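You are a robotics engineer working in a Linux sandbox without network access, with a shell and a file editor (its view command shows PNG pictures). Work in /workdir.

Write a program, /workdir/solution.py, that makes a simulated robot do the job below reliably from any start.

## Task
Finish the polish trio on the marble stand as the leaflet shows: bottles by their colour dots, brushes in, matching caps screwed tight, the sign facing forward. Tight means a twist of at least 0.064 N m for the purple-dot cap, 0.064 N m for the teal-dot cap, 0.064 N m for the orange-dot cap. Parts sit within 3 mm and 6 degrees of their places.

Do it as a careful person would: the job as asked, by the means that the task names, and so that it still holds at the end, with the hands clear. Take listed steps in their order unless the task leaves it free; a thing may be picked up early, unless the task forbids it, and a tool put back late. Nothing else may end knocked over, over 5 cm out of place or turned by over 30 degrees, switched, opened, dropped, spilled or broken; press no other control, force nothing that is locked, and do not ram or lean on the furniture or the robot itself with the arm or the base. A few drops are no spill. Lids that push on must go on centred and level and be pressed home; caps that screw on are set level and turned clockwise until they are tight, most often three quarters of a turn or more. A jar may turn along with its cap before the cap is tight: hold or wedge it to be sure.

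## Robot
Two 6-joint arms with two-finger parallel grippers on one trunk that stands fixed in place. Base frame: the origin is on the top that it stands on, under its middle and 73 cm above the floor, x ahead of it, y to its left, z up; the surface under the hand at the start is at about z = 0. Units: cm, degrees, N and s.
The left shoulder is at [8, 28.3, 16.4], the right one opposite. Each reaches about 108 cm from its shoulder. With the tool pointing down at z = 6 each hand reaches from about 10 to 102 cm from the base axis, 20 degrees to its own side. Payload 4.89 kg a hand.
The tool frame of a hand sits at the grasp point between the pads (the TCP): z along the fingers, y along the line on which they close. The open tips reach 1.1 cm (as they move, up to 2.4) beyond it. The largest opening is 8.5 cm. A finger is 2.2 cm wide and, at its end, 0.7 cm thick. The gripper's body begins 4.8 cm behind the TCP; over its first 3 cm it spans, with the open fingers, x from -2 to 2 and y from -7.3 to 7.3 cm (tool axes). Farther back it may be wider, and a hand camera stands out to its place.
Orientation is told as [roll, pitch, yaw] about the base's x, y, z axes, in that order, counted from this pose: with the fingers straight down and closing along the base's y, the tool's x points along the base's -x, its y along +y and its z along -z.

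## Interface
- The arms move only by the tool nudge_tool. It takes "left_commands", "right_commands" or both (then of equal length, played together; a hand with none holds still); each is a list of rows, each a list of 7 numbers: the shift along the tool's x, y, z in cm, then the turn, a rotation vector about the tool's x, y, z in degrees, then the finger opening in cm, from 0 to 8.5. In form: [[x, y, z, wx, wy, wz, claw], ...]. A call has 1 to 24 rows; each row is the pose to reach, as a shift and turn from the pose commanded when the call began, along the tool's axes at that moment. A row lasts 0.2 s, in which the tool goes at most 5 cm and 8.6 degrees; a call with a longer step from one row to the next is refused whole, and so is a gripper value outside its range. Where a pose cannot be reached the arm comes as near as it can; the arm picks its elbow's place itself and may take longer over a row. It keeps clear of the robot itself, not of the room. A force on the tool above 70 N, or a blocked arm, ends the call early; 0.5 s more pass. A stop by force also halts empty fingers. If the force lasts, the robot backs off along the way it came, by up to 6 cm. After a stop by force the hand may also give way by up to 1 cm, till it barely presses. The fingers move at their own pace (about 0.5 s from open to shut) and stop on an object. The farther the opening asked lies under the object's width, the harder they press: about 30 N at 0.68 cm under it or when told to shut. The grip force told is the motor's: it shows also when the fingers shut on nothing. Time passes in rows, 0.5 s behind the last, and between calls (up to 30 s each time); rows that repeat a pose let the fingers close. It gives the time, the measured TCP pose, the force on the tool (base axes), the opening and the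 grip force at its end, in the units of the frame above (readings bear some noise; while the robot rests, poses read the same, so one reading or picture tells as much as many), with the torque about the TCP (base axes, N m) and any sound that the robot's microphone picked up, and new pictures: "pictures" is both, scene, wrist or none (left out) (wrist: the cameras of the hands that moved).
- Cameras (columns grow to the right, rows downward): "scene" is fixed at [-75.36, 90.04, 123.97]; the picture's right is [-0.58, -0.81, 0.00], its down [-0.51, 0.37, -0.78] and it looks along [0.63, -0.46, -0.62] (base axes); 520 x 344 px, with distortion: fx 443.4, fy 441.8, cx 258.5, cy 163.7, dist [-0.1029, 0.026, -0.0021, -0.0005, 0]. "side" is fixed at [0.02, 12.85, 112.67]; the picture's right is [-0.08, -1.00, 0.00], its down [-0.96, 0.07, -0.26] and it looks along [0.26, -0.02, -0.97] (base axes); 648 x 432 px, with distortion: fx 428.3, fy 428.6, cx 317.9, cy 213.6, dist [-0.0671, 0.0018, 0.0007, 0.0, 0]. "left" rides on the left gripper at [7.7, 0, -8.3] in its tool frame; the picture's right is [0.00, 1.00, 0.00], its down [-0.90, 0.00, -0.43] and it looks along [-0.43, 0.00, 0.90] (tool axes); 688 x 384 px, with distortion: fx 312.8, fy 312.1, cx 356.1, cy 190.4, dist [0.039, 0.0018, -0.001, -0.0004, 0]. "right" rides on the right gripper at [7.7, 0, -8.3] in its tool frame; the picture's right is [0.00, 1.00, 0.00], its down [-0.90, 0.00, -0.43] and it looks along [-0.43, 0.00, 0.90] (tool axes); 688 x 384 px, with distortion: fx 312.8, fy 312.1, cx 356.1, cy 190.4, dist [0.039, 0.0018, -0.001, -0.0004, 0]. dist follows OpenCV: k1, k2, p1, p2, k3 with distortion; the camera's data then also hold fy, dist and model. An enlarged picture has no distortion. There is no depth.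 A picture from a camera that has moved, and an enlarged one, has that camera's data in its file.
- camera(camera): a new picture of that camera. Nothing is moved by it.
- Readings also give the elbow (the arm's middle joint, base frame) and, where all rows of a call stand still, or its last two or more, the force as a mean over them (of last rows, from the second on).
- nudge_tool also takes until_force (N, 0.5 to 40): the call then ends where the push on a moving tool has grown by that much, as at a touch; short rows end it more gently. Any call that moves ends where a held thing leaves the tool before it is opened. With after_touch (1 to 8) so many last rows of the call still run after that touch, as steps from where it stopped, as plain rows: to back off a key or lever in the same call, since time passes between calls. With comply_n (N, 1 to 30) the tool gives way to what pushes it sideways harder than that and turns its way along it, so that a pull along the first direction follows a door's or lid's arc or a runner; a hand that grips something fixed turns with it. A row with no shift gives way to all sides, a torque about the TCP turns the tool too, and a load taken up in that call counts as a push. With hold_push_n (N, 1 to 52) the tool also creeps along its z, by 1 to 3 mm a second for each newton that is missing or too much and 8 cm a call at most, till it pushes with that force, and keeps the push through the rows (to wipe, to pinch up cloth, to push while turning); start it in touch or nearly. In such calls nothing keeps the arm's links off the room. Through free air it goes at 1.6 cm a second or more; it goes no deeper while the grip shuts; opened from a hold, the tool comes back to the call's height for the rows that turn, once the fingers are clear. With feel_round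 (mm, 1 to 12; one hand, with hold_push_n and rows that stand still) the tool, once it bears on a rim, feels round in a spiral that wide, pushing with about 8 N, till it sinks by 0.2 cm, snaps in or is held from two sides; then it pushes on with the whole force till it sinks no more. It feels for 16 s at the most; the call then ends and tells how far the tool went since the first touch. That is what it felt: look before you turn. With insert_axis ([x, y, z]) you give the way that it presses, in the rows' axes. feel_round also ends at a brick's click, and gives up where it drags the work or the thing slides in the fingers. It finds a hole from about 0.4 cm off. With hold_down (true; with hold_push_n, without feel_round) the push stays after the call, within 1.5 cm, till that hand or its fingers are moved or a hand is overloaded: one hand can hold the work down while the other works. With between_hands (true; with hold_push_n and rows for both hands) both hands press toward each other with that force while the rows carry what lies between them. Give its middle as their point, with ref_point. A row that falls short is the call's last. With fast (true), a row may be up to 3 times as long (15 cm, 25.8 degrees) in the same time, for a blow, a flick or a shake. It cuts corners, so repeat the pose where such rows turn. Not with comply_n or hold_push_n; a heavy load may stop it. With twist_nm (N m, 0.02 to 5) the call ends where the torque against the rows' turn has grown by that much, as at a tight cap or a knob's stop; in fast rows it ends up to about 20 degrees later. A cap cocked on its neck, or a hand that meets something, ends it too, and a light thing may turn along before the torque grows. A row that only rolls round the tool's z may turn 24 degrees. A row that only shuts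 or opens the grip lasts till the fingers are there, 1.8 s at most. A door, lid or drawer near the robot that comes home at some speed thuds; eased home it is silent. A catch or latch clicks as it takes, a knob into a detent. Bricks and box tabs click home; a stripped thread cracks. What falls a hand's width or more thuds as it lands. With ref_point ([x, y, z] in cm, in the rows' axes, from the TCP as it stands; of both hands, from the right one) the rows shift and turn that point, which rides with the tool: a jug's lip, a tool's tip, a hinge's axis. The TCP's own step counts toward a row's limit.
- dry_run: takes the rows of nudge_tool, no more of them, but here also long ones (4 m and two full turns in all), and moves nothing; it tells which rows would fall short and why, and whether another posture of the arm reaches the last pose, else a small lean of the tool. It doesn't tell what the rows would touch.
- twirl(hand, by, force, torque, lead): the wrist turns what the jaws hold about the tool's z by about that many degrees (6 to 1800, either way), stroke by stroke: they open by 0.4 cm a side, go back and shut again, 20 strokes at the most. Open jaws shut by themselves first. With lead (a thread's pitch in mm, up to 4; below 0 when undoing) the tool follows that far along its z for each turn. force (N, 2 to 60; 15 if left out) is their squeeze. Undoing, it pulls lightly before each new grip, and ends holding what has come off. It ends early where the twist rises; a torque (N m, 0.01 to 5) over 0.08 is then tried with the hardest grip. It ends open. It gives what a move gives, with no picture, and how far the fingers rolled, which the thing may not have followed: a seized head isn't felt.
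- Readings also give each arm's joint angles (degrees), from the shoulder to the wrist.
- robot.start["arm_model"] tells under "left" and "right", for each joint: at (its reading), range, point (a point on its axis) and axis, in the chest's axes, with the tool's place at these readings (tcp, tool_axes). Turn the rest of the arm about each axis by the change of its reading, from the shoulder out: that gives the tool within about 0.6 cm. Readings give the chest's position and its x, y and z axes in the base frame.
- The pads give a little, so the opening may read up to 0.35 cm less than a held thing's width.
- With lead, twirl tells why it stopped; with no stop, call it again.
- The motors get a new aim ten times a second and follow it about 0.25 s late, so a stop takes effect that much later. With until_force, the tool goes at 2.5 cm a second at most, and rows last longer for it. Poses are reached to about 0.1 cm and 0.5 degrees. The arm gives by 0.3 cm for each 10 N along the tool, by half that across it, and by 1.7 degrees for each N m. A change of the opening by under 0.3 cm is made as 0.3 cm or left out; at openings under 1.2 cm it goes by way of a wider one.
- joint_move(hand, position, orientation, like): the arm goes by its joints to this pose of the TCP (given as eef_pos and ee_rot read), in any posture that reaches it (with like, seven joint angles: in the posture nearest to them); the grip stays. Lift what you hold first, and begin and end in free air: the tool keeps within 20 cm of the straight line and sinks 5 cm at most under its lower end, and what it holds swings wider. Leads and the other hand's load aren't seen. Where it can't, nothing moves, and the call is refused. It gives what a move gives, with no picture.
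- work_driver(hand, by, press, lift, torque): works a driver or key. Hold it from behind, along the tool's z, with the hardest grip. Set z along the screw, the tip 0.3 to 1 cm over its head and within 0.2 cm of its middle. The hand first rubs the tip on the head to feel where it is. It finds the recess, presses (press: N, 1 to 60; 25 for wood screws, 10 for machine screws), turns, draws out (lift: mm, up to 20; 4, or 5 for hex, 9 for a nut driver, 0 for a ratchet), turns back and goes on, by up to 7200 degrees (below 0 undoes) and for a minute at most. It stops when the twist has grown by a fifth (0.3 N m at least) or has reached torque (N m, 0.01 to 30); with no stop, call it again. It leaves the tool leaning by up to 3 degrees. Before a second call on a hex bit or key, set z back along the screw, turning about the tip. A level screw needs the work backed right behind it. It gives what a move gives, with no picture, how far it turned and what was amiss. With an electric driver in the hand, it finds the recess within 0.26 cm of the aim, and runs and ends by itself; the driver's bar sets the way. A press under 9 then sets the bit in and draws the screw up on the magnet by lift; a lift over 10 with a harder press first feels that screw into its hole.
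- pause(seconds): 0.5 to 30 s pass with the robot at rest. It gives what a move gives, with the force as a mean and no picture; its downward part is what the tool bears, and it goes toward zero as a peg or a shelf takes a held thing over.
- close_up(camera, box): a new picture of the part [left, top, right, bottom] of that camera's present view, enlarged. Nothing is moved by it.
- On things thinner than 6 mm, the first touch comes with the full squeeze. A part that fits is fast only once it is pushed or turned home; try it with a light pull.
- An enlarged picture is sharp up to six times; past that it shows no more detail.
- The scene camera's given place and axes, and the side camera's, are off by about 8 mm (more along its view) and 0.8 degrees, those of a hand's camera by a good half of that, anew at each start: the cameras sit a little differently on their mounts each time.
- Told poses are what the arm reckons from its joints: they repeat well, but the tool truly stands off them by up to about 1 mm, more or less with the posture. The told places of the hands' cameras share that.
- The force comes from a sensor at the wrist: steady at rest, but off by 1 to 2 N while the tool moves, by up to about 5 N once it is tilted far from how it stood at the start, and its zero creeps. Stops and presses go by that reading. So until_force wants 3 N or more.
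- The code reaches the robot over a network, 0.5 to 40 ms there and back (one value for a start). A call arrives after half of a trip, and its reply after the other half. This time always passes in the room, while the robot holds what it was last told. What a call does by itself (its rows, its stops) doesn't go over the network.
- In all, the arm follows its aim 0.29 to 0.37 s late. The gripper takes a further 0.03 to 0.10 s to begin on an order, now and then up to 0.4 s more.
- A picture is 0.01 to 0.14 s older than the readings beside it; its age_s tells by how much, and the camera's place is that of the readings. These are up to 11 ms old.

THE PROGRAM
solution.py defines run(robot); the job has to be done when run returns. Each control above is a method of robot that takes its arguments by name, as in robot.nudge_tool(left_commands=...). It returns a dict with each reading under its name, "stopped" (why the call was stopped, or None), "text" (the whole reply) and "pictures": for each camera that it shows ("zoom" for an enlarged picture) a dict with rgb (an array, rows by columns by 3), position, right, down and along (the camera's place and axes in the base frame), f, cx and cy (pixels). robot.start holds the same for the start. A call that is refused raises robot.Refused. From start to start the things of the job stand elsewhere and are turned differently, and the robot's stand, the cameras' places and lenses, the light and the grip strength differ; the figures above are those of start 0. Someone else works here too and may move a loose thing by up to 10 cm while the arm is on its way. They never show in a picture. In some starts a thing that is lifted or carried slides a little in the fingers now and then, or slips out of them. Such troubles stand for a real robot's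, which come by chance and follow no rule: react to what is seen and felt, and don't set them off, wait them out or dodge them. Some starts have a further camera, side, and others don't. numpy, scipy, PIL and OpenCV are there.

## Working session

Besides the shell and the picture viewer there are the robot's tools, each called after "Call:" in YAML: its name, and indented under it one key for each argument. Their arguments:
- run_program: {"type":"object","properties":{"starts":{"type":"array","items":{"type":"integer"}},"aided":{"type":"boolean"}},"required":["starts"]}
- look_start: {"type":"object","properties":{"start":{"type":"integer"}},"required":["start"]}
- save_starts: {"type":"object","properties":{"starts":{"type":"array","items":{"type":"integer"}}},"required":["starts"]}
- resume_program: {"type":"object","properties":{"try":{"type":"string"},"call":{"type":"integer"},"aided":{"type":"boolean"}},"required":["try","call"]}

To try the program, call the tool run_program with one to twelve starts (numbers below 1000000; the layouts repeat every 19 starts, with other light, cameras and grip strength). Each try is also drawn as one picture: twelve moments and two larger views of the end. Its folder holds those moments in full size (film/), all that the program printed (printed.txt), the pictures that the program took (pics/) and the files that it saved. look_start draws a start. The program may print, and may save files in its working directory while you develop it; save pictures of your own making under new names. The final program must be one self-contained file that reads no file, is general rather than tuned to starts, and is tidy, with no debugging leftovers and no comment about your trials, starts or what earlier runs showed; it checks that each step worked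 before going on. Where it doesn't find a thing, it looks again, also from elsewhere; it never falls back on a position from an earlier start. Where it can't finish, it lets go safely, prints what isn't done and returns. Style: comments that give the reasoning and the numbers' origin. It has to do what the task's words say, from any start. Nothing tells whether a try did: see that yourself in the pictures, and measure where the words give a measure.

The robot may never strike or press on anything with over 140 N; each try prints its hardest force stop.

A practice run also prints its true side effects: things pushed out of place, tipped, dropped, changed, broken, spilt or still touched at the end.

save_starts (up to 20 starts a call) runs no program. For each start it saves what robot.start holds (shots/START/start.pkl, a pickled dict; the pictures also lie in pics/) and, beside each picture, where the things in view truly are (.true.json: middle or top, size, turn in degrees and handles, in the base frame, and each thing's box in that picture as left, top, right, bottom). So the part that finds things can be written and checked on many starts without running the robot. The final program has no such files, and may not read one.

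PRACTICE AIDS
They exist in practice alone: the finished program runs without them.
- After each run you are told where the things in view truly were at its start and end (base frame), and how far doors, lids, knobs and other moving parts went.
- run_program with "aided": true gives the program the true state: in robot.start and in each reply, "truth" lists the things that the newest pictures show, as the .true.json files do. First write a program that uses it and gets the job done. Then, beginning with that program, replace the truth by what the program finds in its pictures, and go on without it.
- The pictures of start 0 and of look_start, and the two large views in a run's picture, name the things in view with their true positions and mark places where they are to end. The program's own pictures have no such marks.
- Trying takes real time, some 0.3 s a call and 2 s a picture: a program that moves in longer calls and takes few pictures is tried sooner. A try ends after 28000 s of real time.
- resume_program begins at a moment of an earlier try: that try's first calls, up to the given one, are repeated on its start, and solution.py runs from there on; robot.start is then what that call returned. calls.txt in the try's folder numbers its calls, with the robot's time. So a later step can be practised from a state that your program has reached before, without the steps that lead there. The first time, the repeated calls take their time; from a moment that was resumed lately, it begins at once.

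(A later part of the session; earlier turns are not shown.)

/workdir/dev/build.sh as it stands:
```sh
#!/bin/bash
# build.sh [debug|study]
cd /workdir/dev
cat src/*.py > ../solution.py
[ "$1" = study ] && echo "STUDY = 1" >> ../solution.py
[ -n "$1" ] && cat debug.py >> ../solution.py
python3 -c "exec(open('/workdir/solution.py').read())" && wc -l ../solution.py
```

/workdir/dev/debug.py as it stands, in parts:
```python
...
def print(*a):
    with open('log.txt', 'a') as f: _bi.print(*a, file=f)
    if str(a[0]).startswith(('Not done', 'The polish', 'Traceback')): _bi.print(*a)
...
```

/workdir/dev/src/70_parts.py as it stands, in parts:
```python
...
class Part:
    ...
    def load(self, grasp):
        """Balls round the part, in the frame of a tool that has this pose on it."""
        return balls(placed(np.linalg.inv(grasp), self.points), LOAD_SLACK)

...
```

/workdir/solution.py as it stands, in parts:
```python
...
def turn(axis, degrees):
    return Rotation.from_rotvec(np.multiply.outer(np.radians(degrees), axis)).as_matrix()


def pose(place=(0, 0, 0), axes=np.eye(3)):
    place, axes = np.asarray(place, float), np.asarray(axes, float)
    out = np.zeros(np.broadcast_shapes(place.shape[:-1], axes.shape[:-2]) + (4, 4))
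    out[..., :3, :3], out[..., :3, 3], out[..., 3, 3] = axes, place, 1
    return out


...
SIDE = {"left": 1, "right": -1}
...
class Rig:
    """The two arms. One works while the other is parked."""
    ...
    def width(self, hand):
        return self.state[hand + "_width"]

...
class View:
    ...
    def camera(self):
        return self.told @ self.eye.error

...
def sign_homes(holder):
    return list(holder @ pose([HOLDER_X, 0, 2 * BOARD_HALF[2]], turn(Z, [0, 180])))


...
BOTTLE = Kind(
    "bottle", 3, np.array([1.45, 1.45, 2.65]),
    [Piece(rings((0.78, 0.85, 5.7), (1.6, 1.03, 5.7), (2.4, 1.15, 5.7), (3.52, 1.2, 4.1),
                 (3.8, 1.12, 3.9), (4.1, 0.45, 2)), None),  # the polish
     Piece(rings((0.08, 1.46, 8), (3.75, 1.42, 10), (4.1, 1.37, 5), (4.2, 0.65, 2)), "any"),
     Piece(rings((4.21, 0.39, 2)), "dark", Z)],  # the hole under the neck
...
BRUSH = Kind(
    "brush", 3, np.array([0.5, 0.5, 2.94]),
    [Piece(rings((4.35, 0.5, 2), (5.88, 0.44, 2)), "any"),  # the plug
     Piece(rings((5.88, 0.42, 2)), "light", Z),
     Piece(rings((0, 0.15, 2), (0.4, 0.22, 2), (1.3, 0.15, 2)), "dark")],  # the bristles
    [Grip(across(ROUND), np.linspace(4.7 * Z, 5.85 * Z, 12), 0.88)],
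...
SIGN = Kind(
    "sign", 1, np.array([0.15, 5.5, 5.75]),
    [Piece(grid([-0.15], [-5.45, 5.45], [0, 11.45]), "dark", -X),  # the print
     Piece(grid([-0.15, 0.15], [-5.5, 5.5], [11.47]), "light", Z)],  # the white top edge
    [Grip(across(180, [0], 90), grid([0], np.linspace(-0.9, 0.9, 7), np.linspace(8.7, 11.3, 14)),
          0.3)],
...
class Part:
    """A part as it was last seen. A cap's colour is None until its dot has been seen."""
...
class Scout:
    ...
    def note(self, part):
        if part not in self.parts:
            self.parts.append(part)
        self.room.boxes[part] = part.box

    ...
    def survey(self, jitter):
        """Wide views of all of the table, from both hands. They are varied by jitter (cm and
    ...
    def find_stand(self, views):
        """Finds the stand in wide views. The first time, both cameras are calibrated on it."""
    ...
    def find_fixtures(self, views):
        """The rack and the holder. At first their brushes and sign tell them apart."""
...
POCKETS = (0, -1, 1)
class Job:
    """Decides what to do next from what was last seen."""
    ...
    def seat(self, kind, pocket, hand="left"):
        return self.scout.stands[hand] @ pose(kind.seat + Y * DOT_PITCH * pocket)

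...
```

```bash
cd /workdir; cat dev/src/50_view.py dev/src/55_stand.py dev/src/60_survey.py dev/src/65_fit.py
```

```text
# ---------------------------------------------------------------------------------------------
# Pictures. Only the hands' cameras are used: they come close and can be calibrated on the spot.
# ---------------------------------------------------------------------------------------------
def ramp(value, low, high):
    return np.clip((value - low) / (high - low), 0, 1).astype(np.float32)


class Eye:
    """What is learnt about a hand's camera: how it sits on its mount, and its colour cast."""

    def __init__(self):
        self.error = pose()
        self.white = np.ones(3)

    def balance(self, views):
        """Most of what a wide view shows is the grey table."""
        rgb = np.concatenate([view.rgb[::4, ::4].reshape(-1, 3) for view in views]).astype(float)
        rgb = rgb[(rgb.min(1) > 70) & (rgb.max(1) < 235)]
        self.white = np.median(rgb / rgb.mean(1, keepdims=True), 0)


class View:
    """A picture without distortion, its camera, and the layers that are made from it."""

    def __init__(self, picture, eye):
        self.eye, self.rgb, self.layers = eye, picture["rgb"], {}
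        self.told = pose(picture["position"],
                         np.stack([picture[axis] for axis in ("right", "down", "along")], 1))
        self.focal = np.array([picture["f"], picture.get("fy", picture["f"])])
        self.centre = np.array([picture["cx"], picture["cy"]])
        self.open = np.zeros(self.rgb.shape[:2], np.uint8)  # 1 where nothing known is in the way
        self.open[4:-4, 4:-4] = 1
        self.boxes = []  # known things that may hide some of what the picture was taken for
        if "dist" in picture:
            lens = np.vstack([np.c_[np.diag(self.focal), self.centre], Z])
            self.rgb, self.open = (cv2.undistort(image, lens, np.asarray(picture["dist"], float))
                                   for image in (self.rgb, self.open))

    @property
    def camera(self):
        return self.told @ self.eye.error

    def local(self, points):
        camera = self.camera
        return (points - camera[:3, 3]) @ camera[:3, :3]

    def project(self, points):
        local = self.local(points)
        return self.centre + self.focal * local[..., :2] / np.maximum(local[..., 2:], 0.5)

    def on_level(self, pixels, z):
        """Where the rays through the pixels meet the height z."""
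        camera = self.camera
        rays = np.c_[(pixels - self.centre) / self.focal, np.ones(len(pixels))] @ camera[:3, :3].T
        return camera[:3, 3] + rays * (z - camera[2, 3]) / rays[:, 2:]

    def cover(self, mask, bulk):
        """Clears the mask where the convex hull of some balls shows."""
        depth = self.local(bulk[:, :3])[:, 2]
        ahead = depth > bulk[:, 3] + 0.5
        if ahead.any():
            rim = turn(Z, np.arange(0, 360, 30))[:, :, 0] @ self.camera[:3, :3].T
            points = (bulk[ahead, None, :3] + 1.1 * bulk[ahead, None, 3:] * rim).reshape(-1, 3)
            hull = cv2.convexHull(self.project(points).round().astype(np.int32))
            cv2.fillConvexPoly(mask, hull, 0)

    def cover_robot(self, tool, opening, links):
        """The robot's black fingers and feet must not pass for caps."""
        for finger in finger_bulk(opening):
            self.cover(self.open, carried(tool, finger + [0, 0, 0, 0.15]))
        for ball in np.concatenate([links, MAST]):
            self.cover(self.open, ball[None])
        self.cover(self.open, corners(*MAST_BRACKET))

    def layer(self, name):
        """How much each pixel looks like a kind of surface: 0 or less is not at all, 1 fully."""
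        if name not in self.layers:
            rgb = cv2.GaussianBlur((self.rgb / self.eye.white).astype(np.float32), (0, 0), 0.7)
            red, green, blue = np.moveaxis(rgb / (rgb.sum(2, keepdims=True) + 25), 2, 0)
            # Brightness counts against the picture's lighter parts, as the exposure is automatic.
            light = np.log((rgb.max(2) + 4) / np.percentile(rgb[::4, ::4].max(2), 80))
            # A paint's share of red, green or blue leads by about 0.25; wood lies between grey
            # and orange.
            layer = {
                "purple": lambda: 4 * np.minimum(blue - green, 3 * (red - green)),
                "teal": lambda: 5 * (np.minimum(green, blue) - red),
                "orange": lambda: 5 * np.minimum(red - 1.75 * green + 0.75 * blue, red - blue),
                "wood": lambda: 25 * np.min([green - blue, 2 * (red - green),
                                             0.1 + 2 * green - red - blue], 0) - 0.75,
                "gaudy": lambda: 12 * np.ptp([red, green, blue], axis=0) - 1,
                "dark": lambda: -light / 2 - 0.25,
                "light": lambda: light / 2 + 1,
                "lines": lambda: 6 * (cv2.GaussianBlur(light, (0, 0), 2) - light),
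                "any": lambda: np.log(rgb + 10),
            }[name]()
            self.layers[name] = (np.minimum(layer, 1) if name in COLOURS else layer).astype("f4")
        return self.layers[name]

    @staticmethod
    def sample(layer, pixels):
        rows = np.atleast_2d(pixels[..., 0]).shape
        values = cv2.remap(layer.astype("f4", copy=False), pixels.reshape(rows + (2,)).astype("f4"),
                           None, cv2.INTER_LINEAR)
        return values.reshape(pixels.shape[:-1] + layer.shape[2:])


def vote(views, name, points, masks=None):
    """A layer's mean at some points, over the views that have them in sight. Only where a thing
    really is do all the views agree. One view alone counts for less."""
    total = count = 0
    for view, mask in zip(views, masks or [view.open for view in views]):
        pixels = view.project(points)
        seen = view.sample(mask, pixels)
        total = total + seen * ramp(view.sample(view.layer(name), pixels), 0.1, 1)
        count = count + seen
    return total / np.maximum(count, 1.5)


# ---------------------------------------------------------------------------------------------
# The stand. Its three dots give its pose, and they are the target that calibrates the cameras.
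# ---------------------------------------------------------------------------------------------
DOTS = np.array([[DOT_X, y, 2 * STAND_HALF[2]] for y in (-DOT_PITCH, 0, DOT_PITCH)])


def spots(view, colour):
    """Pixels of the middles of all round blobs of a dot's size."""
    layer = view.layer(colour) * view.open
    # Cutting at half of the nearby peak finds the true rim of pale and strong dots alike.
    peak = cv2.dilate(layer, np.ones((int(view.focal[0] / 50) * 2 + 1,) * 2, np.uint8))
    labels = ndimage.label((layer > peak / 2) & (peak > 0.2))[0]
    found = []
    for label, box in enumerate(ndimage.find_objects(labels), 1):
        rows, columns = np.nonzero(ndimage.binary_fill_holes(labels[box] == label))
        pixels = np.c_[columns + box[1].start, rows + box[0].start]
        if len(pixels) > 12:
            # An even disc's points scatter by half its radius in every direction.
            scatter = np.cov(view.on_level(pixels, DOTS[0, 2])[:, :2].T)
            radii = 2 * np.sqrt(np.abs(np.linalg.eigvalsh(scatter))) / DOT_RADIUS
            if 0.65 < radii[0] and radii[1] < min(1.35, 1.25 * radii[0]):
                found.append(pixels.mean(0))
    return found


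def stand_under(places):
    """The stand's pose for the places of its dots, from the robot's right to its left."""
    return pose(places.mean(0), turn(Z, heading(places[2] - places[0]) - 90)) @ pose(-DOTS[1])


def find_dots(view):
    """Three dots in a row, from the robot's right to its left: colours, pixels, the stand's
    pose. None if the view does not show them. The leaflet's drawn dots have another pitch."""
    best, least = None, 0.8  # a camera 2 cm off along its view scales the row by a tenth
    for pixels in itertools.product(*[spots(view, colour) for colour in COLOURS]):
        places = view.on_level(np.array(pixels), DOTS[0, 2])
        order = np.argsort(places[:, 1])
        stand = stand_under(places[order])
        misfit = np.abs(placed(stand, DOTS) - places[order]).max()
        if misfit < least:
            best, least = ([COLOURS[i] for i in order], np.array(pixels)[order], stand), misfit
    return best


def calibrate(eye, sightings):
    """Fits the camera's seat on its mount and the stand's pose to (view, dot pixels) pairs from
    several sides. Returns the stand's pose and the largest misfit in cm."""
    def stand_at(values):
        return pose(values[6:9], turn(Z, values[9]))

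    def misfits(values):
        eye.error = pose(values[:3], Rotation.from_rotvec(values[3:6], degrees=True).as_matrix())
        dots = placed(stand_at(values), DOTS)
        return np.concatenate([(view.project(dots) - pixels) * view.local(dots)[:, 2:] / view.focal
                               for view, pixels in sightings]).ravel()

    # Weak priors: the mount is off by about 0.5 cm and 0.5 degrees, the table is at z = 0, and
    # a dot is measured to 0.02 cm.
    weights = 0.02 / np.array([0.7] * 6 + [np.inf, np.inf, 0.1, np.inf])
    view, pixels = sightings[0]
    guess = np.r_[np.zeros(6), view.on_level(pixels, DOTS[0, 2])[1] - DOTS[1], 0]
    values = least_squares(lambda v: np.r_[misfits(v), weights * v], guess,
                           loss="soft_l1", f_scale=0.04).x
    return stand_at(values), np.abs(misfits(values)).max()


# ---------------------------------------------------------------------------------------------
# The table as a whole, from wide views: the boards, and likely places of the parts.
# ---------------------------------------------------------------------------------------------
def find_boards(views):
    """Poses of the two wooden boards: rectangles of wood with no wood round them."""
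    wood = vote(views, "wood", MAP + Z * 2 * BOARD_HALF[2])
    offsets = grid(*[np.arange(-56, 57) * CELL] * 2, [0]).reshape(113, 113, 3)
    yaws, scores = np.arange(-90, 90, 1.5), []
    for yaw in yaws:
        beyond = (np.abs(offsets @ turn(Z, yaw)) - BOARD_HALF)[..., :2].max(-1)
        inside = ramp(-beyond, -CELL / 2, CELL / 2)
        border = ramp(-beyond, -1 - CELL / 2, -1 + CELL / 2) - inside
        scores.append(cv2.filter2D(wood, -1, inside / inside.sum() - border / border.sum(),
                                   borderType=cv2.BORDER_CONSTANT))
    best, which = np.max(scores, 0), np.argmax(scores, 0)
    boards = []
    for _ in range(2):
        cell = np.unravel_index(best.argmax(), best.shape)
        if best[cell] > 0.55:  # a bare board would score 1
            boards.append(pose(MAP[cell], turn(Z, yaws[which[cell]])))
            best[np.linalg.norm(MAP - MAP[cell], axis=-1) < 2 * BOARD_HALF[1] - 1] = 0
    return boards


def find_leaflet(views, stand):
    """The pose of the leaflet's face, good to 1 cm. Only there do its printed lines fall together
    in all the views."""
    faces = stand @ pose(np.outer(np.arange(11, 25, 0.5), X)[:, None],
                         turn(Z, np.arange(-10.5, 11, 1.5)) @ LEAFLET_SLOPE)
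    points = grid([0], np.arange(-25, 25, 0.6), np.arange(1, 25, 0.6))
    return max(faces.reshape(-1, 4, 4),
               key=lambda face: np.mean(vote(views, "lines", placed(face, points)) ** 3))


def rack_evidence(views, board):
    """Three white plugs with wood between them, at the end of the board that x points to."""
    row = grid([RACK_X], np.arange(-2, 3) * RACK_PITCH / 2, [6.7])
    shifts = grid(*[np.arange(-0.6, 0.7, 0.2)] * 2, [0])
    wood = vote(views, "wood", placed(board, row + shifts[:, None]))
    return (wood[:, 1::2].mean(1) - wood[:, ::2].mean(1)).max()


def sign_evidence(views, sign):
    """The dark print, in the views that look at the front of a sign with this pose."""
    front = [view for view in views if (view.camera[:3, 3] - sign[:3, 3]) @ sign[:3, 0] < -5]
    face = placed(sign, grid([0], np.arange(-5, 6), np.arange(3, 11.5)))
    return np.mean(vote(front, "dark", face))


def brush_homes(rack):
    return list(rack @ pose(grid([RACK_X], np.arange(-1, 2) * RACK_PITCH, [RACK_BRUSH_Z])))


def sign_homes(holder):
    return list(holder @ pose([HOLDER_X, 0, 2 * BOARD_HALF[2]], turn(Z, [0, 180])))


def blobs(views, layer, z, blur):
    """A map of how much spots of about that size (cm) stand out in a layer at the height z."""
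    votes = vote(views, layer, MAP + z * Z)
    return (ndimage.gaussian_filter(votes, blur / CELL)
            - ndimage.gaussian_filter(votes, 3.5 * blur / CELL))


def clues(views, kind, colour):
    """Maps of the evidence for a loose part, each with the pose that the part would have about
    a cell. It may lie or stand on the table, a board or the stand."""
    def standing(middle):
        return pose(Z * (middle - kind.half[2]))

    if kind is BOTTLE:  # the polish, at the heights that its middle may have
        for z in (1.5, 2.4, 3.2, 4.2):
            yield blobs(views, colour, z, 0.7), standing(z)
    if kind is CAP:  # the black body, or the dot on top of one that stands
        for z in (1.0, 1.6, 3.8):
            yield blobs(views, "dark", z, 0.55), standing(z)
        for dot, z in itertools.product(COLOURS, (3.7, 4.3)):
            yield blobs(views, dot, z, 0.25), standing(z - 1.8)


def likely_poses(views, kind, colour, stand):
    """Rough poses that a loose part may have: clear ones first, and of those the ones near the
    stand, as the other job's coloured things lie further off."""
    best, poses = np.zeros(MAP.shape[:2]), pose(MAP)
    for evidence, at in clues(views, kind, colour):
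        better = evidence > best
        best[better], poses[better] = evidence[better], shifted(at, MAP[better])
    peaks = (best == ndimage.maximum_filter(best, int(3.5 / CELL))) & (best > 0.15)
    far = np.linalg.norm(MAP[peaks] - stand[:3, 3], axis=1)
    return poses[peaks][np.argsort(far / 200 - np.minimum(best[peaks], 0.5))]


# ---------------------------------------------------------------------------------------------
# Exact poses. A part is a few convex pieces; its pose is moved till their outlines lie on the
# edges in all of its pictures.
# ---------------------------------------------------------------------------------------------
# A piece: its corner points, the layer in which it stands out, and, for a flat one, the way it
# faces.
Piece = namedtuple("Piece", "points layer facing", defaults=[None])
ANY_MOTION = np.eye(6)  # columns: shifts along and turns about the base's axes
LEVEL_MOTION = ANY_MOTION[:, [0, 1, 2, 5]]


def rings(*sections):
    """Points round (height, half width, squareness) sections; a squareness of 2 is a circle."""
    ways = turn(Z, np.arange(0, 360, 9))[:, :, 0]
    return np.concatenate([half * ways / np.linalg.norm(ways, power, axis=1)[:, None] + z * Z
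                           for z, half, power in sections])


def outline(view, at, piece, spacing):
    """Points along a piece's outline: in the base frame, as pixels, and outward pixel steps that
    are 1 cm long at the part."""
    points = placed(at, piece.points)
    sight = unit(view.camera[:3, 3] - points[0])
    if piece.facing is not None and sight @ at[:3, :3] @ piece.facing < 0.25:
        return None
    pixels = view.project(points)
    loop = cv2.convexHull(pixels.astype(np.float32), returnPoints=False)[:, 0]
    loop = np.r_[loop, loop[0]]
    sides = np.diff(pixels[loop], axis=0)
    scale = view.focal[0] / max(view.local(points.mean(0))[2], 3)
    way = np.r_[0, np.cumsum(np.linalg.norm(sides, axis=1))] / scale
    marks = np.arange(way[-1] / 100, way[-1], spacing)
    on = np.stack([np.interp(marks, way, column) for column in points[loop].T], 1)
    outward = unit(sides[np.searchsorted(way, marks) - 1]) @ [[0, -scale], [scale, 0]]
    pixels = view.project(on)
    seen = view.sample(view.open, pixels) > 0.99
    for box, half in view.boxes:  # a little smaller than they are, as the part may touch them
        seen &= ~box_blocks(view.camera[:3, 3], on, box, half - 0.1)
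    return (on[seen], pixels[seen], outward[seen]) if seen.any() else None


def steps(view, piece, pixels, outward, reach, count):
    """How much the layer falls across the outline, at count places from -reach to reach cm."""
    width = 4  # samples on either side of a place
    offsets = (np.arange(count + 2 * width - 1) - (count + 2 * width - 2) / 2) * 2 * reach / count
    profile = view.sample(view.layer(piece.layer),
                          pixels[:, None] + offsets[:, None] * outward[:, None])
    means = np.lib.stride_tricks.sliding_window_view(profile, width, axis=1).mean(-1)
    fall = means[:, :-width] - means[:, width:]
    return np.linalg.norm(fall, axis=2) if piece.layer == "any" else fall  # glass: any change


def refine(views, pieces, at, reaches, motions=ANY_MOTION):
    """One round for each reach (cm): finds the edge near every outline point, and moves the pose
    onto those edges by robust least squares."""
    count = 21
    places = np.arange(count) - count // 2
    for reach in reaches:
        pivot = placed(at, pieces[0].points).mean(0)
        rows, misses, weights = [np.zeros((0, 6))], [[]], [[]]
        for view, piece in itertools.product(views, pieces):
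            found = outline(view, at, piece, max(0.15, reach / 2))
            if found:
                points, pixels, outward = found
                fall = np.maximum(steps(view, piece, pixels, outward, reach, count), 0)
                favour = (fall * np.exp(-(places / count * 2) ** 2)) ** 3 + 1e-12
                favour *= np.abs(places - places[favour.argmax(1), None]) < 4
                misses.append(favour @ places / favour.sum(1) * 2 * reach / count)
                weights.append(np.minimum(fall.max(1), 0.5))
                normal = unit(outward)
                normal = np.c_[normal, -np.sum(normal * (pixels - view.centre) / view.focal, 1)]
                normal = normal @ view.camera[:3, :3].T
                rows.append(np.c_[normal, np.cross(points - pivot, normal)])
        rows, misses, weights = np.vstack(rows) @ motions, np.hstack(misses), np.hstack(weights)
        move = np.zeros(motions.shape[1])
        for scale in reach * np.array([1, 0.5, 0.25, 0.25]):
            weighted = rows.T * weights / (1 + ((misses - rows @ move) / scale) ** 2) ** 2
            move = np.linalg.solve(weighted @ rows + 0.05 * np.eye(len(move)), weighted @ misses)
        move = motions @ move
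        swing = Rotation.from_rotvec(move[3:]).as_matrix()
        at = pose(pivot + move[:3] + swing @ (at[:3, 3] - pivot), swing @ at[:3, :3])
    return at


def match(views, pieces, at, slack=0.1):
    """The share of the outlines that lies within slack (cm) of an edge."""
    shares = [[]]
    for view, piece in itertools.product(views, pieces):
        found = outline(view, at, piece, 0.15)
        if found:
            fall = steps(view, piece, *found[1:], slack, 7)
            shares.append(ramp(fall.max(1), 0.03, 0.2))
    shares = np.hstack(shares)
    return shares.sum() / max(len(shares), 20)


# The reaches of the rounds, from the error of a wide view down to two pixels of a close one.
COARSE, FINE = (1.0, 0.8, 0.6, 0.5, 0.4), (0.4, 0.3, 0.25, 0.2, 0.15, 0.15)


def best_fit(views, pieces, guesses, motions=ANY_MOTION):
    """Refines all guesses roughly, and the best of them and the first guess itself finely. Glare
    can pull a rough fit over, so each guess is also tried with its tilt kept."""
    rough = [refine(views, pieces[:1], at, COARSE, kept)
             for at in guesses for kept in (motions, LEVEL_MOTION)]
    rough.sort(key=lambda at: -match(views, pieces, at, 0.15))
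    return max((refine(views, pieces, at, FINE, motions) for at in [guesses[0], *rough[:6]]),
               key=lambda at: match(views, pieces, at))
```

```bash
cd /workdir; cat dev/src/70_parts.py; cat dev/sum.py dev/show.sh; ls runs | tail -30
```

```text
# ---------------------------------------------------------------------------------------------
# The parts: how they look, how they can be held, and where they belong.
# ---------------------------------------------------------------------------------------------
# A way to hold a part: the tool's possible axes in the part's frame, points that stand for the
# surface which the pads should cover, and the width between the pads.
Grip = namedtuple("Grip", "axes contact width")
# A sort of part: how many there are; its box, its pieces (the layer None is the part's own colour)
# and its grips; the step in degrees after which it looks the same; its place in the stand's frame,
# for the middle pocket; how deep it goes in there, and how much of it the fingers have to leave
# bare for that; how far the hand may lean meanwhile; and the least match of its outline, which
# lies between that of a real one and that of any look-alike.
Kind = namedtuple("Kind", "name count half pieces grips step seat entry bare seat_lean least_match")
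ROUND, LEANS = 15, np.arange(-120, 121, 7.5)  # the degrees in which grasps are sampled


def across(step, leans=LEANS, first=0):
    """Tool axes that close across a part's axis, from above or leaning."""
    azimuths = turn(Z, np.arange(first, 360, step))
    return (azimuths[:, None] @ turn(Y, leans) @ TOOL_DOWN).reshape(-1, 3, 3)


# The leaflet asks for no side of a bottle to face forward, so any quarter turn will do.
BOTTLE = Kind(
    "bottle", 3, np.array([1.45, 1.45, 2.65]),
    [Piece(rings((0.78, 0.85, 5.7), (1.6, 1.03, 5.7), (2.4, 1.15, 5.7), (3.52, 1.2, 4.1),
                 (3.8, 1.12, 3.9), (4.1, 0.45, 2)), None),  # the polish
     Piece(rings((0.08, 1.46, 8), (3.75, 1.42, 10), (4.1, 1.37, 5), (4.2, 0.65, 2)), "any"),
     Piece(rings((4.21, 0.39, 2)), "dark", Z)],  # the hole under the neck
    [Grip(across(90), grid(*[np.linspace(-1.1, 1.1, 6)] * 2, np.linspace(0.3, 3.9, 13)), 2.9)],
    90, np.array([POCKET_X, 0, FLOOR_Z]), 1.4, 1.4, 31, 0.68)
BRUSH = Kind(
    "brush", 3, np.array([0.5, 0.5, 2.94]),
    [Piece(rings((4.35, 0.5, 2), (5.88, 0.44, 2)), "any"),  # the plug
     Piece(rings((5.88, 0.42, 2)), "light", Z),
     Piece(rings((0, 0.15, 2), (0.4, 0.22, 2), (1.3, 0.15, 2)), "dark")],  # the bristles
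    [Grip(across(ROUND), np.linspace(4.7 * Z, 5.85 * Z, 12), 0.88)],
    ROUND, np.array([POCKET_X, 0, 2.4]), 4.3, 4.3, 61, 0.5)
# A cap is only put on from straight above, as it is screwed down in the same grip. One that lies
# against a wall can be taken by its ends.
CAP = Kind(
    "cap", 3, np.array([0.98, 0.98, 1.83]),
    [Piece(rings((0, 0.92, 2), (3.6, 0.94, 2), (3.66, 0.86, 2)), "dark"),
     Piece(rings((3.66, 0.83, 2)), "light", Z),  # the white ring round the dot
     Piece(rings((0.03, 0.62, 2)), "dark", -Z)],  # the bore
    [Grip(across(ROUND), np.linspace(0.2 * Z, 3.5 * Z, 23), 1.96),
     Grip(np.concatenate([turn(Z, np.arange(0, 360, ROUND)) @ turn(X, side) @ TOOL_DOWN
                          for side in (-90, 90)]), rings((1.83, 0.78, 2)), 3.66)],
    ROUND, np.array([POCKET_X, 0, 6.0]), 2.3, 0.8, 1, 0.62)
CAP_TIGHT_Z = 5.7  # of its rim, after one and a half turns of 2 mm
SIGN = Kind(
    "sign", 1, np.array([0.15, 5.5, 5.75]),
    [Piece(grid([-0.15], [-5.45, 5.45], [0, 11.45]), "dark", -X),  # the print
     Piece(grid([-0.15, 0.15], [-5.5, 5.5], [11.47]), "light", Z)],  # the white top edge
    [Grip(across(180, [0], 90), grid([0], np.linspace(-0.9, 0.9, 7), np.linspace(8.7, 11.3, 14)),
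          0.3)],
    360, np.array([SLOT_X, 0, FLOOR_Z]), 1.4, 1.4, 1, 0.5)
LOAD_SLACK = 1.2  # cm of room round a carried part on top of the margin, as it may slide


class Part:
    """A part as it was last seen. A cap's colour is None until its dot has been seen."""

    def __init__(self, kind, colour, at):
        self.kind, self.colour, self.at = kind, colour, at
        self.hand = None  # the hand whose camera measured the pose
        self.tight = self.squared = False  # of a cap, and of its bottle since it was capped
        self.failures = []  # the hand and the tool's pose of each grasp that led to a setback

    def __str__(self):
        return f"{self.colour} {self.kind.name}" if self.colour else self.kind.name

    @property
    def pieces(self):
        return [piece._replace(layer=piece.layer or self.colour) for piece in self.kind.pieces]

    @property
    def box(self):
        return self.at @ pose(Z * self.kind.half[2]), self.kind.half

    @property
    def middle(self):
        return self.box[0][:3, 3]

    @property
    def slotted(self):
        """Whether it stands in a hole or on a bottle, rather than loose on the table or a board."""
        return tilt(self.at) < 10 and (self.kind in (BRUSH, SIGN) or self.at[2, 3] > 1)

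    @property
    def points(self):
        """All over its box, in its own frame."""
        half = self.kind.half
        return grid(*[np.linspace(-h, h, int(h / 0.8) + 2) for h in half]) + Z * half[2]

    def load(self, grasp):
        """Balls round the part, in the frame of a tool that has this pose on it."""
        return balls(placed(np.linalg.inv(grasp), self.points), LOAD_SLACK)

    def failed_like(self, tool):
        """How many of the failed grasps lay within about 6 cm and 30 degrees of a tool pose."""
        return sum(np.exp(-(cm / 6) ** 2 - (degrees / 30) ** 2)
                   for cm, degrees in (gap(tool, failed) for _, failed in self.failures))

    def guesses(self, views, floor):
        """Poses to start a fit from: as expected, standing there, and in all sorts of attitudes
        round the spot nearby at which most of the pictures show the part's surface."""
        if self.kind is SIGN:  # it leans either way in its slot, or not at all
            upright = pose(self.at[:3, 3], turn(Z, heading(self.at[:3, 0])))
            return [self.at, *upright @ pose(axes=turn(Y, [0, -4.5, 4.5]))]
        if self.kind is BRUSH:
            return list(shifted(self.at, grid(*[[0, -0.35, 0.35]] * 2, [0])))
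        offsets = grid(*[np.arange(-8, 9) * 0.3] * 3).reshape(17, 17 * 17, 3)
        votes = vote(views, self.pieces[0].layer, self.middle + offsets).reshape(17, 17, 17)
        spot = self.middle + offsets.reshape(-1, 3)[ndimage.gaussian_filter(votes, 2).argmax()]
        standing = turn(Z, [0, 30, 60] if self.kind is BOTTLE else [0])
        fallen = turn(Z, np.arange(0, 360, 30))[:, None] @ turn(Y, [45, 90])
        axes = np.concatenate([standing, fallen.reshape(-1, 3, 3), turn(Y, [180])])
        return [self.at, *pose(np.r_[self.middle[:2], floor], standing),
                *pose(spot, axes) @ pose(-Z * self.kind.half[2])]

    def fit(self, views, floor):
        """Takes the pose from close views. Returns how well the outlines match."""
        # A brush in a hole hangs straight from its flange; the short plug would not tell a tilt.
        hanging = self.kind is BRUSH and tilt(self.at) < 1
        at = best_fit(views, self.pieces, self.guesses(views, floor),
                      LEVEL_MOTION if hanging else ANY_MOTION)
        if self.kind is CAP:
            at = refine(views, self.pieces, self.read_cap(views, at), FINE[2:])
        # A tilt of up to 4 degrees is noise, and so is a greater one that matches hardly better
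        # than none. Only the tall sign's tilt is measured to half a degree.
        if tilt(at) < 20 and self.kind is not SIGN:
            top = placed(at, 2 * Z[None] * self.kind.half)[0]
            upright = pose(top - 2 * Z * self.kind.half, turn(Z, heading(at[:3, 0])))
            upright = refine(views, self.pieces, upright, FINE, LEVEL_MOTION)
            loss = match(views, self.pieces, at) - match(views, self.pieces, upright)
            at = upright if tilt(at) < 4 or loss < 0.03 else at
        if self.kind.step == ROUND:  # a round part's y axis is taken to be level
            side = unit(np.cross(Z, at[:3, 2]) + 1e-3 * Y)
            side = unit(side - (side @ at[:3, 2]) * at[:3, 2])
            at = pose(at[:3, 3], np.stack([np.cross(side, at[:3, 2]), side, at[:3, 2]], 1))
        self.at = at
        return min(match(views, self.pieces, at), match(views, self.pieces[:1], at))

    def read_cap(self, views, at):
        """The cap's pose with the right end up; notes the dot's colour if it shows. An end that
        is seen and has no colour is the open one."""
        ends, marks = [at, at @ pose(2 * Z * CAP.half, turn(X, 180))], []
        for end in ends:
            dot = placed(end, rings((3.66, 0.3, 2), (3.66, 0.55, 2)))
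            facing = [view for view in views
                      if unit(view.camera[:3, 3] - dot[0]) @ end[:3, 2] > 0.3]
            paints = [max([0] + [vote([view] * 2, colour, dot).mean() for view in facing])
                      for colour in COLOURS]
            if max(paints) > 0.2:
                self.colour = COLOURS[np.argmax(paints)]
                return end
            marks.append(len(facing))
        return ends[np.argmin(marks)]

    def stays(self, view):
        """Whether one more picture shows the part where it is believed to be. It is taken from
        where the hand happens to be, the sign edge on, so less of a match is asked. If under 3 cm
        of the outline are in sight, only the grip can tell."""
        in_sight = outline(view, self.at, self.pieces[0], 0.15)
        if in_sight is None or len(in_sight[0]) < 20:
            return True
        across_sight = np.vstack([view.camera[:3, :2], np.zeros((3, 2))])
        seen = refine([view], self.pieces, self.at, FINE, across_sight)
        return (gap(seen, self.at)[0] < 0.25
                and match([view], self.pieces, seen) > 0.7 * self.kind.least_match)


"""sum.py RUNPREFIX: one-line summary per try + anomalies"""
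import glob,re,sys,numpy as np
for d in sorted(glob.glob(f'/workdir/runs/{sys.argv[1]}*'),key=lambda d:int(d.split('start')[1])):
    L=open(d+'/log.txt').read().split('\n'); s=int(d.split('start')[1])
    moves=[l for l in L if ' MOVE ' in l]; end=[l for l in L if 'END' in l]
    print(f"== {d.split('/')[-1]} (L{s%19}) moves={len(moves)} feel={sum('first touch' in l for l in L)} adjust={[l.split('ADJUST ')[1].replace(' bottle by','') for l in L if 'ADJUST' in l]} surveys={sum('] survey' in l for l in L)} rolled={[int(float(x)) for l in L for x in re.findall(r'rolled: (\S+)',l)]}",end[-1] if end else '',[l for l in L if l.startswith(('The polish','Not done'))])
    prev=None; mv=''; tb=False
    for l in L:
        if 'Traceback' in l: tb=True
        if ' MOVE ' in l: mv=l.split(' score')[0]; said=0
        m=re.search(r'inhand (\w+) w=(\S+) f=(\S+) dtool=\[(.*?)\]',l)
        if m:
            v=np.array(m[4].split(),float)
            if m[1]=='grip': prev=v
            elif prev is not None and np.abs(v-prev).max()>.3: print('   slide',mv,m[1],'w',m[2],(v-prev).round(2)); prev=v
        m=re.search(r'fit (.*?) n=(\d) q=(\S+) .* tilt=(\d+) .*TRUE.* d=\[(.*?)\] yaw \S+ tilt (\d+)',l)
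        if m and float(m[3])>.6:
            v=np.array(m[5].split(),float)
            if np.abs(v).max()>.3 or abs(int(m[4])-int(m[6]))>6: print('   badfit',l.strip()[:170])
        if tb and l.strip() or l.startswith(('Trying','Looking')) or 'SOUND' in l or 'NOTE' in l or 'FAULT' in l or ('stopped:' in l and 'sank' not in l and 'torque asked' not in l): print('  ',l.strip()[:200])
#!/bin/bash
# show.sh run [grep -v pattern]
grep -v "${2:-inhand \(grip\|lifted\|hover\)\|stays True\|choose}" /workdir/runs/$1/log.txt | sed 's/TRUE [a-z -]* d=/T/' | cut -c1-${3:-190}
021_start23
022_start25
023_start25
023_start28
023_start29
023_start30
023_start33
023_start36
024_start20
024_start21
024_start33
025_start1007
025_start1011
025_start1013
025_start1015
025_start1016
025_start1019
025_start1020
025_start1022
025_start1023
025_start1024
026_start1008
026_start1009
026_start1010
026_start1012
026_start1014
026_start1017
026_start1018
026_start1021
026_start1025
```

```bash
cd /workdir; dev/build.sh debug
```

```text
2169 ../solution.py
```

Call:
run_program:
  starts: [1010]
  aided: true

```text
start 1010: the program ran to its end; ended at 1204 s after 512 calls; force stops 0; side effects: none; picture: runs/027_start1010/film.png
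truly, at the start (base frame, cm): open polish bottle middle [37.8, 14.5, 3.3], turned 25.0 degrees; polish brush middle [39.6, -22.6, 4.4], turned -94.0 degrees; open polish bottle middle [35.3, 19.9, 3.3], turned -96.0 degrees; polish brush middle [39.3, -26.8, 4.4], turned -94.0 degrees; open polish bottle middle [21.9, 21.4, 2.7], turned -95.0 degrees; polish brush middle [39.0, -31.0, 4.4], turned -94.0 degrees; header sign middle [43.3, 15.8, 6.4], turned -90.0 degrees; purple-dot cap middle [32.1, -21.8, 2.5], turned -94.0 degrees; teal-dot cap middle [15.8, -23.3, 1.0], turned 103.0 degrees; orange-dot cap middle [31.0, -37.7, 1.0], turned 31.0 degrees; leaflet middle [58.9, -1.5, 13.3], turned -91.0 degrees; leaflet middle [58.4, 56.5, 13.3], turned -90.0 degrees; swatch stick middle [39.9, 34.8, 1.8], turned -89.0 degrees; swatch stick middle [36.3, 34.8, 1.8], turned -90.0 degrees; knurled knob middle [38.5, 47.5, 0.7], turned -90.0 degrees; swatch stick middle [32.6, 34.8, 1.8], turned -91.0 degrees
truly, at the end (base frame, cm): open polish bottle middle [30.0, 0.6, 4.1], turned -1.0 degrees; polish brush middle [30.0, 0.6, 5.3], turned -92.0 degrees; open polish bottle middle [30.0, -5.0, 4.1], turned -91.0 degrees; polish brush middle [30.0, -10.5, 5.3], turned -94.0 degrees; open polish bottle middle [30.1, -10.6, 4.1], turned -90.0 degrees; polish brush middle [30.0, -5.0, 5.3], turned -70.0 degrees; header sign middle [33.9, -5.1, 7.2], turned -90.0 degrees; purple-dot cap middle [30.0, 0.6, 7.5], turned 70.0 degrees; teal-dot cap middle [30.0, -5.0, 7.5], turned -122.0 degrees; orange-dot cap middle [30.1, -10.6, 7.5], turned -115.0 degrees
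The polish trio is finished.
```

```bash
cd /workdir; python3 dev/sum.py 027; dev/show.sh 027_start1010 "XXXX" 170 | grep -n -i "purple cap\|DRAG\|Trying\|survey\|searched" | head -60
```

```text
== 027_start1010 (L3) moves=12 feel=2 adjust=['teal 3.8', 'orange 5.1', 'purple 3.9'] surveys=1 rolled=[540, 511, 541] [512 1204s] END cpu 122 ['The polish trio is finished.']
1:[21 37s] survey 8
5:[43 77s] searched sign ['sign']
9:[61 108s] searched bottle ['purple bottle', 'teal bottle', 'orange bottle']
10:[67 120s]    fit purple cap n=3 q=0.82 mid=[ 32.07 -21.92   2.51] tilt=0 yaw=0.0 1.0s T[ 0.03  0.12 -0.01] yaw -94.0 tilt 0
15:[84 150s] searched cap ['purple cap', 'teal cap', 'cap']
16:[84 150s] searched brush ['brush', 'brush', 'brush']
58:[253 551s] choose 1.6s ('purple cap', 1, 'seat', 'left')
60:[255 556s] MOVE purple cap -> seat left score=4.70 lean 0/0 open 4.0 grasp [0.   0.   3.69] target [30.02  0.58  6.03]
64:[280 647s]    fit purple cap n=3 q=0.81 mid=[29.93  0.5   7.53] tilt=0 yaw=0.0 0.9s T[ 0.07  0.1  -0.03] yaw 66.0 tilt 0
```

View /workdir/runs/027_start1010/film.png

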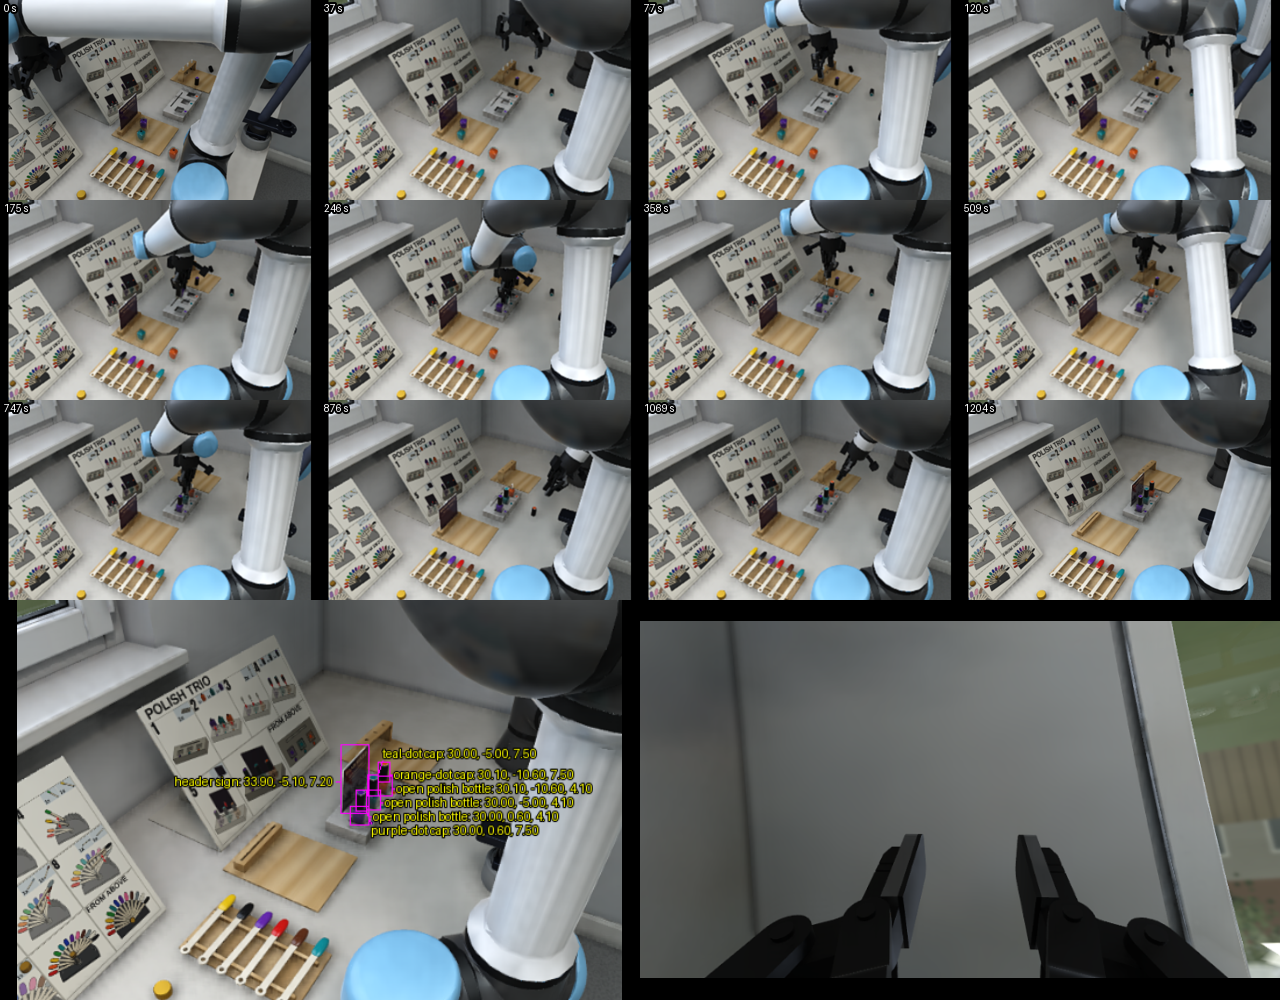

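```bash
cd /workdir; cat runs/026_start1010/printed.txt | cut -c1-200; grep -n -i "twirl" runs/026_start1010/calls.txt | cut -c1-200; wc -l runs/026_start1010/calls.txt; sed -n 255,300p runs/026_start1010/calls.txt | cut -c1-160; python3 - <<'E'
import pickle,numpy as np
np.set_printoptions(precision=2,suppress=True)
L=pickle.load(open('runs/027_start1010/log.pkl','rb'))
r=[e for e in L if e['tag']=='room'][0]
for k in ('rack board','sign board','stand','leaflet'): print(k,r['boxes'][k][0][:3,3],np.degrees(np.arctan2(r['boxes'][k][0][1,0],r['boxes'][k][0][0,0])))
E
```

```text
Trying again: the teal bottle: it came to rest 1.7 cm too high
Trying again: the purple cap is gone: the fingers shut to 1.33 cm, not 1.96 cm
Trying again: no cap is in reach
Trying again: no cap is in reach
Trying again: no cap is in reach
Trying again: no cap is in reach
Trying again: no cap is in reach
Trying again: no cap is in reach
Trying again: no cap is in reach
Trying again: no cap is in reach
Not done: the cap for the purple bottle; straightening the teal bottle; straightening the orange bottle; straightening the purple bottle; the sign; standing the sign upright
456:456 969.0 s twirl
515:515 1145.2 s twirl
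876 runs/026_start1010/calls.txt
255 541.7 s close_up
256 544.8 s nudge_tool
257 544.8 s close_up
258 548.0 s nudge_tool
259 548.1 s close_up
260 551.0 s nudge_tool
261 551.0 s close_up
262 558.8 s nudge_tool
263 560.8 s nudge_tool
264 560.9 s close_up
265 566.3 s nudge_tool
266 567.2 s nudge_tool
267 568.0 s nudge_tool
268 569.3 s nudge_tool
269 573.1 s nudge_tool
270 575.6 s nudge_tool
271 577.9 s nudge_tool
272 578.7 s nudge_tool
273 579.5 s nudge_tool
274 580.4 s nudge_tool
275 585.8 s nudge_tool
276 591.3 s nudge_tool
277 593.6 s nudge_tool
278 594.8 s nudge_tool
279 596.9 s nudge_tool
280 598.3 s nudge_tool
281 598.4 s close_up
282 601.6 s nudge_tool
283 601.7 s close_up
284 604.3 s nudge_tool
285 604.4 s close_up
286 612.2 s nudge_tool
287 617.2 s nudge_tool
288 617.3 s close_up
289 619.7 s nudge_tool
290 621.7 s nudge_tool
291 621.8 s close_up
292 627.3 s nudge_tool
293 628.1 s nudge_tool
294 628.9 s nudge_tool
295 629.8 s nudge_tool
296 631.0 s nudge_tool
297 632.3 s nudge_tool
298 634.3 s nudge_tool
299 635.6 s nudge_tool
300 635.6 s close_up
rack board [ 34.  -26.5   0.3] -4.5
sign board [36.25 15.5   0.3 ] 0.0
stand [31.01 -5.11  1.43] -0.3721568406582234
leaflet [68.98 -5.91  6.38] -1.8721568406582234
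```

```bash
cd /workdir; cat > dev/resume1010.py <<'E'
# ---- resume: the fixtures are known, bottles and brushes are seated
_explore = Job.explore
def _first(self):
    if self.scout.rack is None:
        self.scout.rack = pose([34, -26.5, 0], turn(Z, -4.5)); self.scout.holder = pose([36.25, 15.5, 0])
        self.room.boxes['unseen'] = (pose([54, 0, 0]), np.array([30, 150, 14]))
        views = self.scout.survey(jitter=0)
        self.scout.find_stand(views); self.scout.find_fixtures(views)
        self.scout.note(Part(SIGN, None, sign_homes(self.scout.holder)[0]))
        for pocket in POCKETS:
            self.scout.note(Part(BOTTLE, self.scout.dots[pocket + 1], self.seat(BOTTLE, pocket)))
            self.scout.note(Part(BRUSH, None, self.seat(BRUSH, pocket)))
    _explore(self)
Job.explore = _first
_rise = Rig.rise
def _rise2(self):
    self.asked = {h: self.width(h) for h in SIDE}
    _rise(self)
Rig.rise = _rise2
E
dev/build.sh debug; cat dev/resume1010.py >> solution.py; python3 -c "exec(open('solution.py').read())"; ls runs/026_start1010 runs/026_start1010/pics | head -20
```

```text
2169 ../solution.py
runs/026_start1010:
calls.txt
film
film.png
pics
printed.txt
solution.py

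runs/026_start1010/pics:
000_left.json
000_left.png
000_right.json
000_right.png
000_scene.json
000_scene.png
000_side.json
000_side.png
008_left.json
008_left.png
010_left.json
```

```bash
cd /workdir; cat >> dev/resume1010.py <<'E'
_run2 = run
def run(robot):
    robot.start['pictures'] = {h: robot.camera(camera=h)['pictures'][h] for h in SIDE}
    _run2(robot)
E
dev/build.sh debug; cat dev/resume1010.py >> solution.py; python3 -c "exec(open('solution.py').read())"
```

```text
2169 ../solution.py
```

Call:
resume_program:
  try: "026_start1010"
  call: 299
  aided: true

```text
start 1010: the program ran to its end; ended at 1743 s after 478 calls; force stops 0; side effects: none; picture: runs/028_start1010/film.png
truly, at the start (base frame, cm): open polish bottle middle [37.8, 14.5, 3.3], turned 25.0 degrees; polish brush middle [39.6, -22.6, 4.4], turned -94.0 degrees; open polish bottle middle [35.3, 19.9, 3.3], turned -96.0 degrees; polish brush middle [39.3, -26.8, 4.4], turned -94.0 degrees; open polish bottle middle [21.9, 21.4, 2.7], turned -95.0 degrees; polish brush middle [39.0, -31.0, 4.4], turned -94.0 degrees; header sign middle [43.3, 15.8, 6.4], turned -90.0 degrees; purple-dot cap middle [32.1, -21.8, 2.5], turned -94.0 degrees; teal-dot cap middle [15.8, -23.3, 1.0], turned 103.0 degrees; orange-dot cap middle [31.0, -37.7, 1.0], turned 31.0 degrees; leaflet middle [58.9, -1.5, 13.3], turned -91.0 degrees; leaflet middle [58.4, 56.5, 13.3], turned -90.0 degrees; swatch stick middle [39.9, 34.8, 1.8], turned -89.0 degrees; swatch stick middle [36.3, 34.8, 1.8], turned -90.0 degrees; knurled knob middle [38.5, 47.5, 0.7], turned -90.0 degrees; swatch stick middle [32.6, 34.8, 1.8], turned -91.0 degrees
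truly, at the end (base frame, cm): open polish bottle middle [30.0, 0.6, 4.1], turned 0.0 degrees; polish brush middle [29.9, 0.6, 5.3], turned -72.0 degrees; open polish bottle middle [30.0, -5.1, 4.1], turned -91.0 degrees; polish brush middle [30.0, -10.7, 5.3], turned -46.0 degrees; open polish bottle middle [30.0, -10.7, 4.1], turned -91.0 degrees; polish brush middle [30.1, -5.1, 5.3], turned -42.0 degrees; header sign middle [34.1, -5.0, 7.2], turned -90.0 degrees; purple-dot cap middle [30.0, 0.6, 7.5], turned 137.0 degrees; teal-dot cap middle [30.0, -5.1, 7.5], turned -108.0 degrees; orange-dot cap middle [30.0, -10.7, 7.5], turned -126.0 degrees
The polish trio is finished.
```

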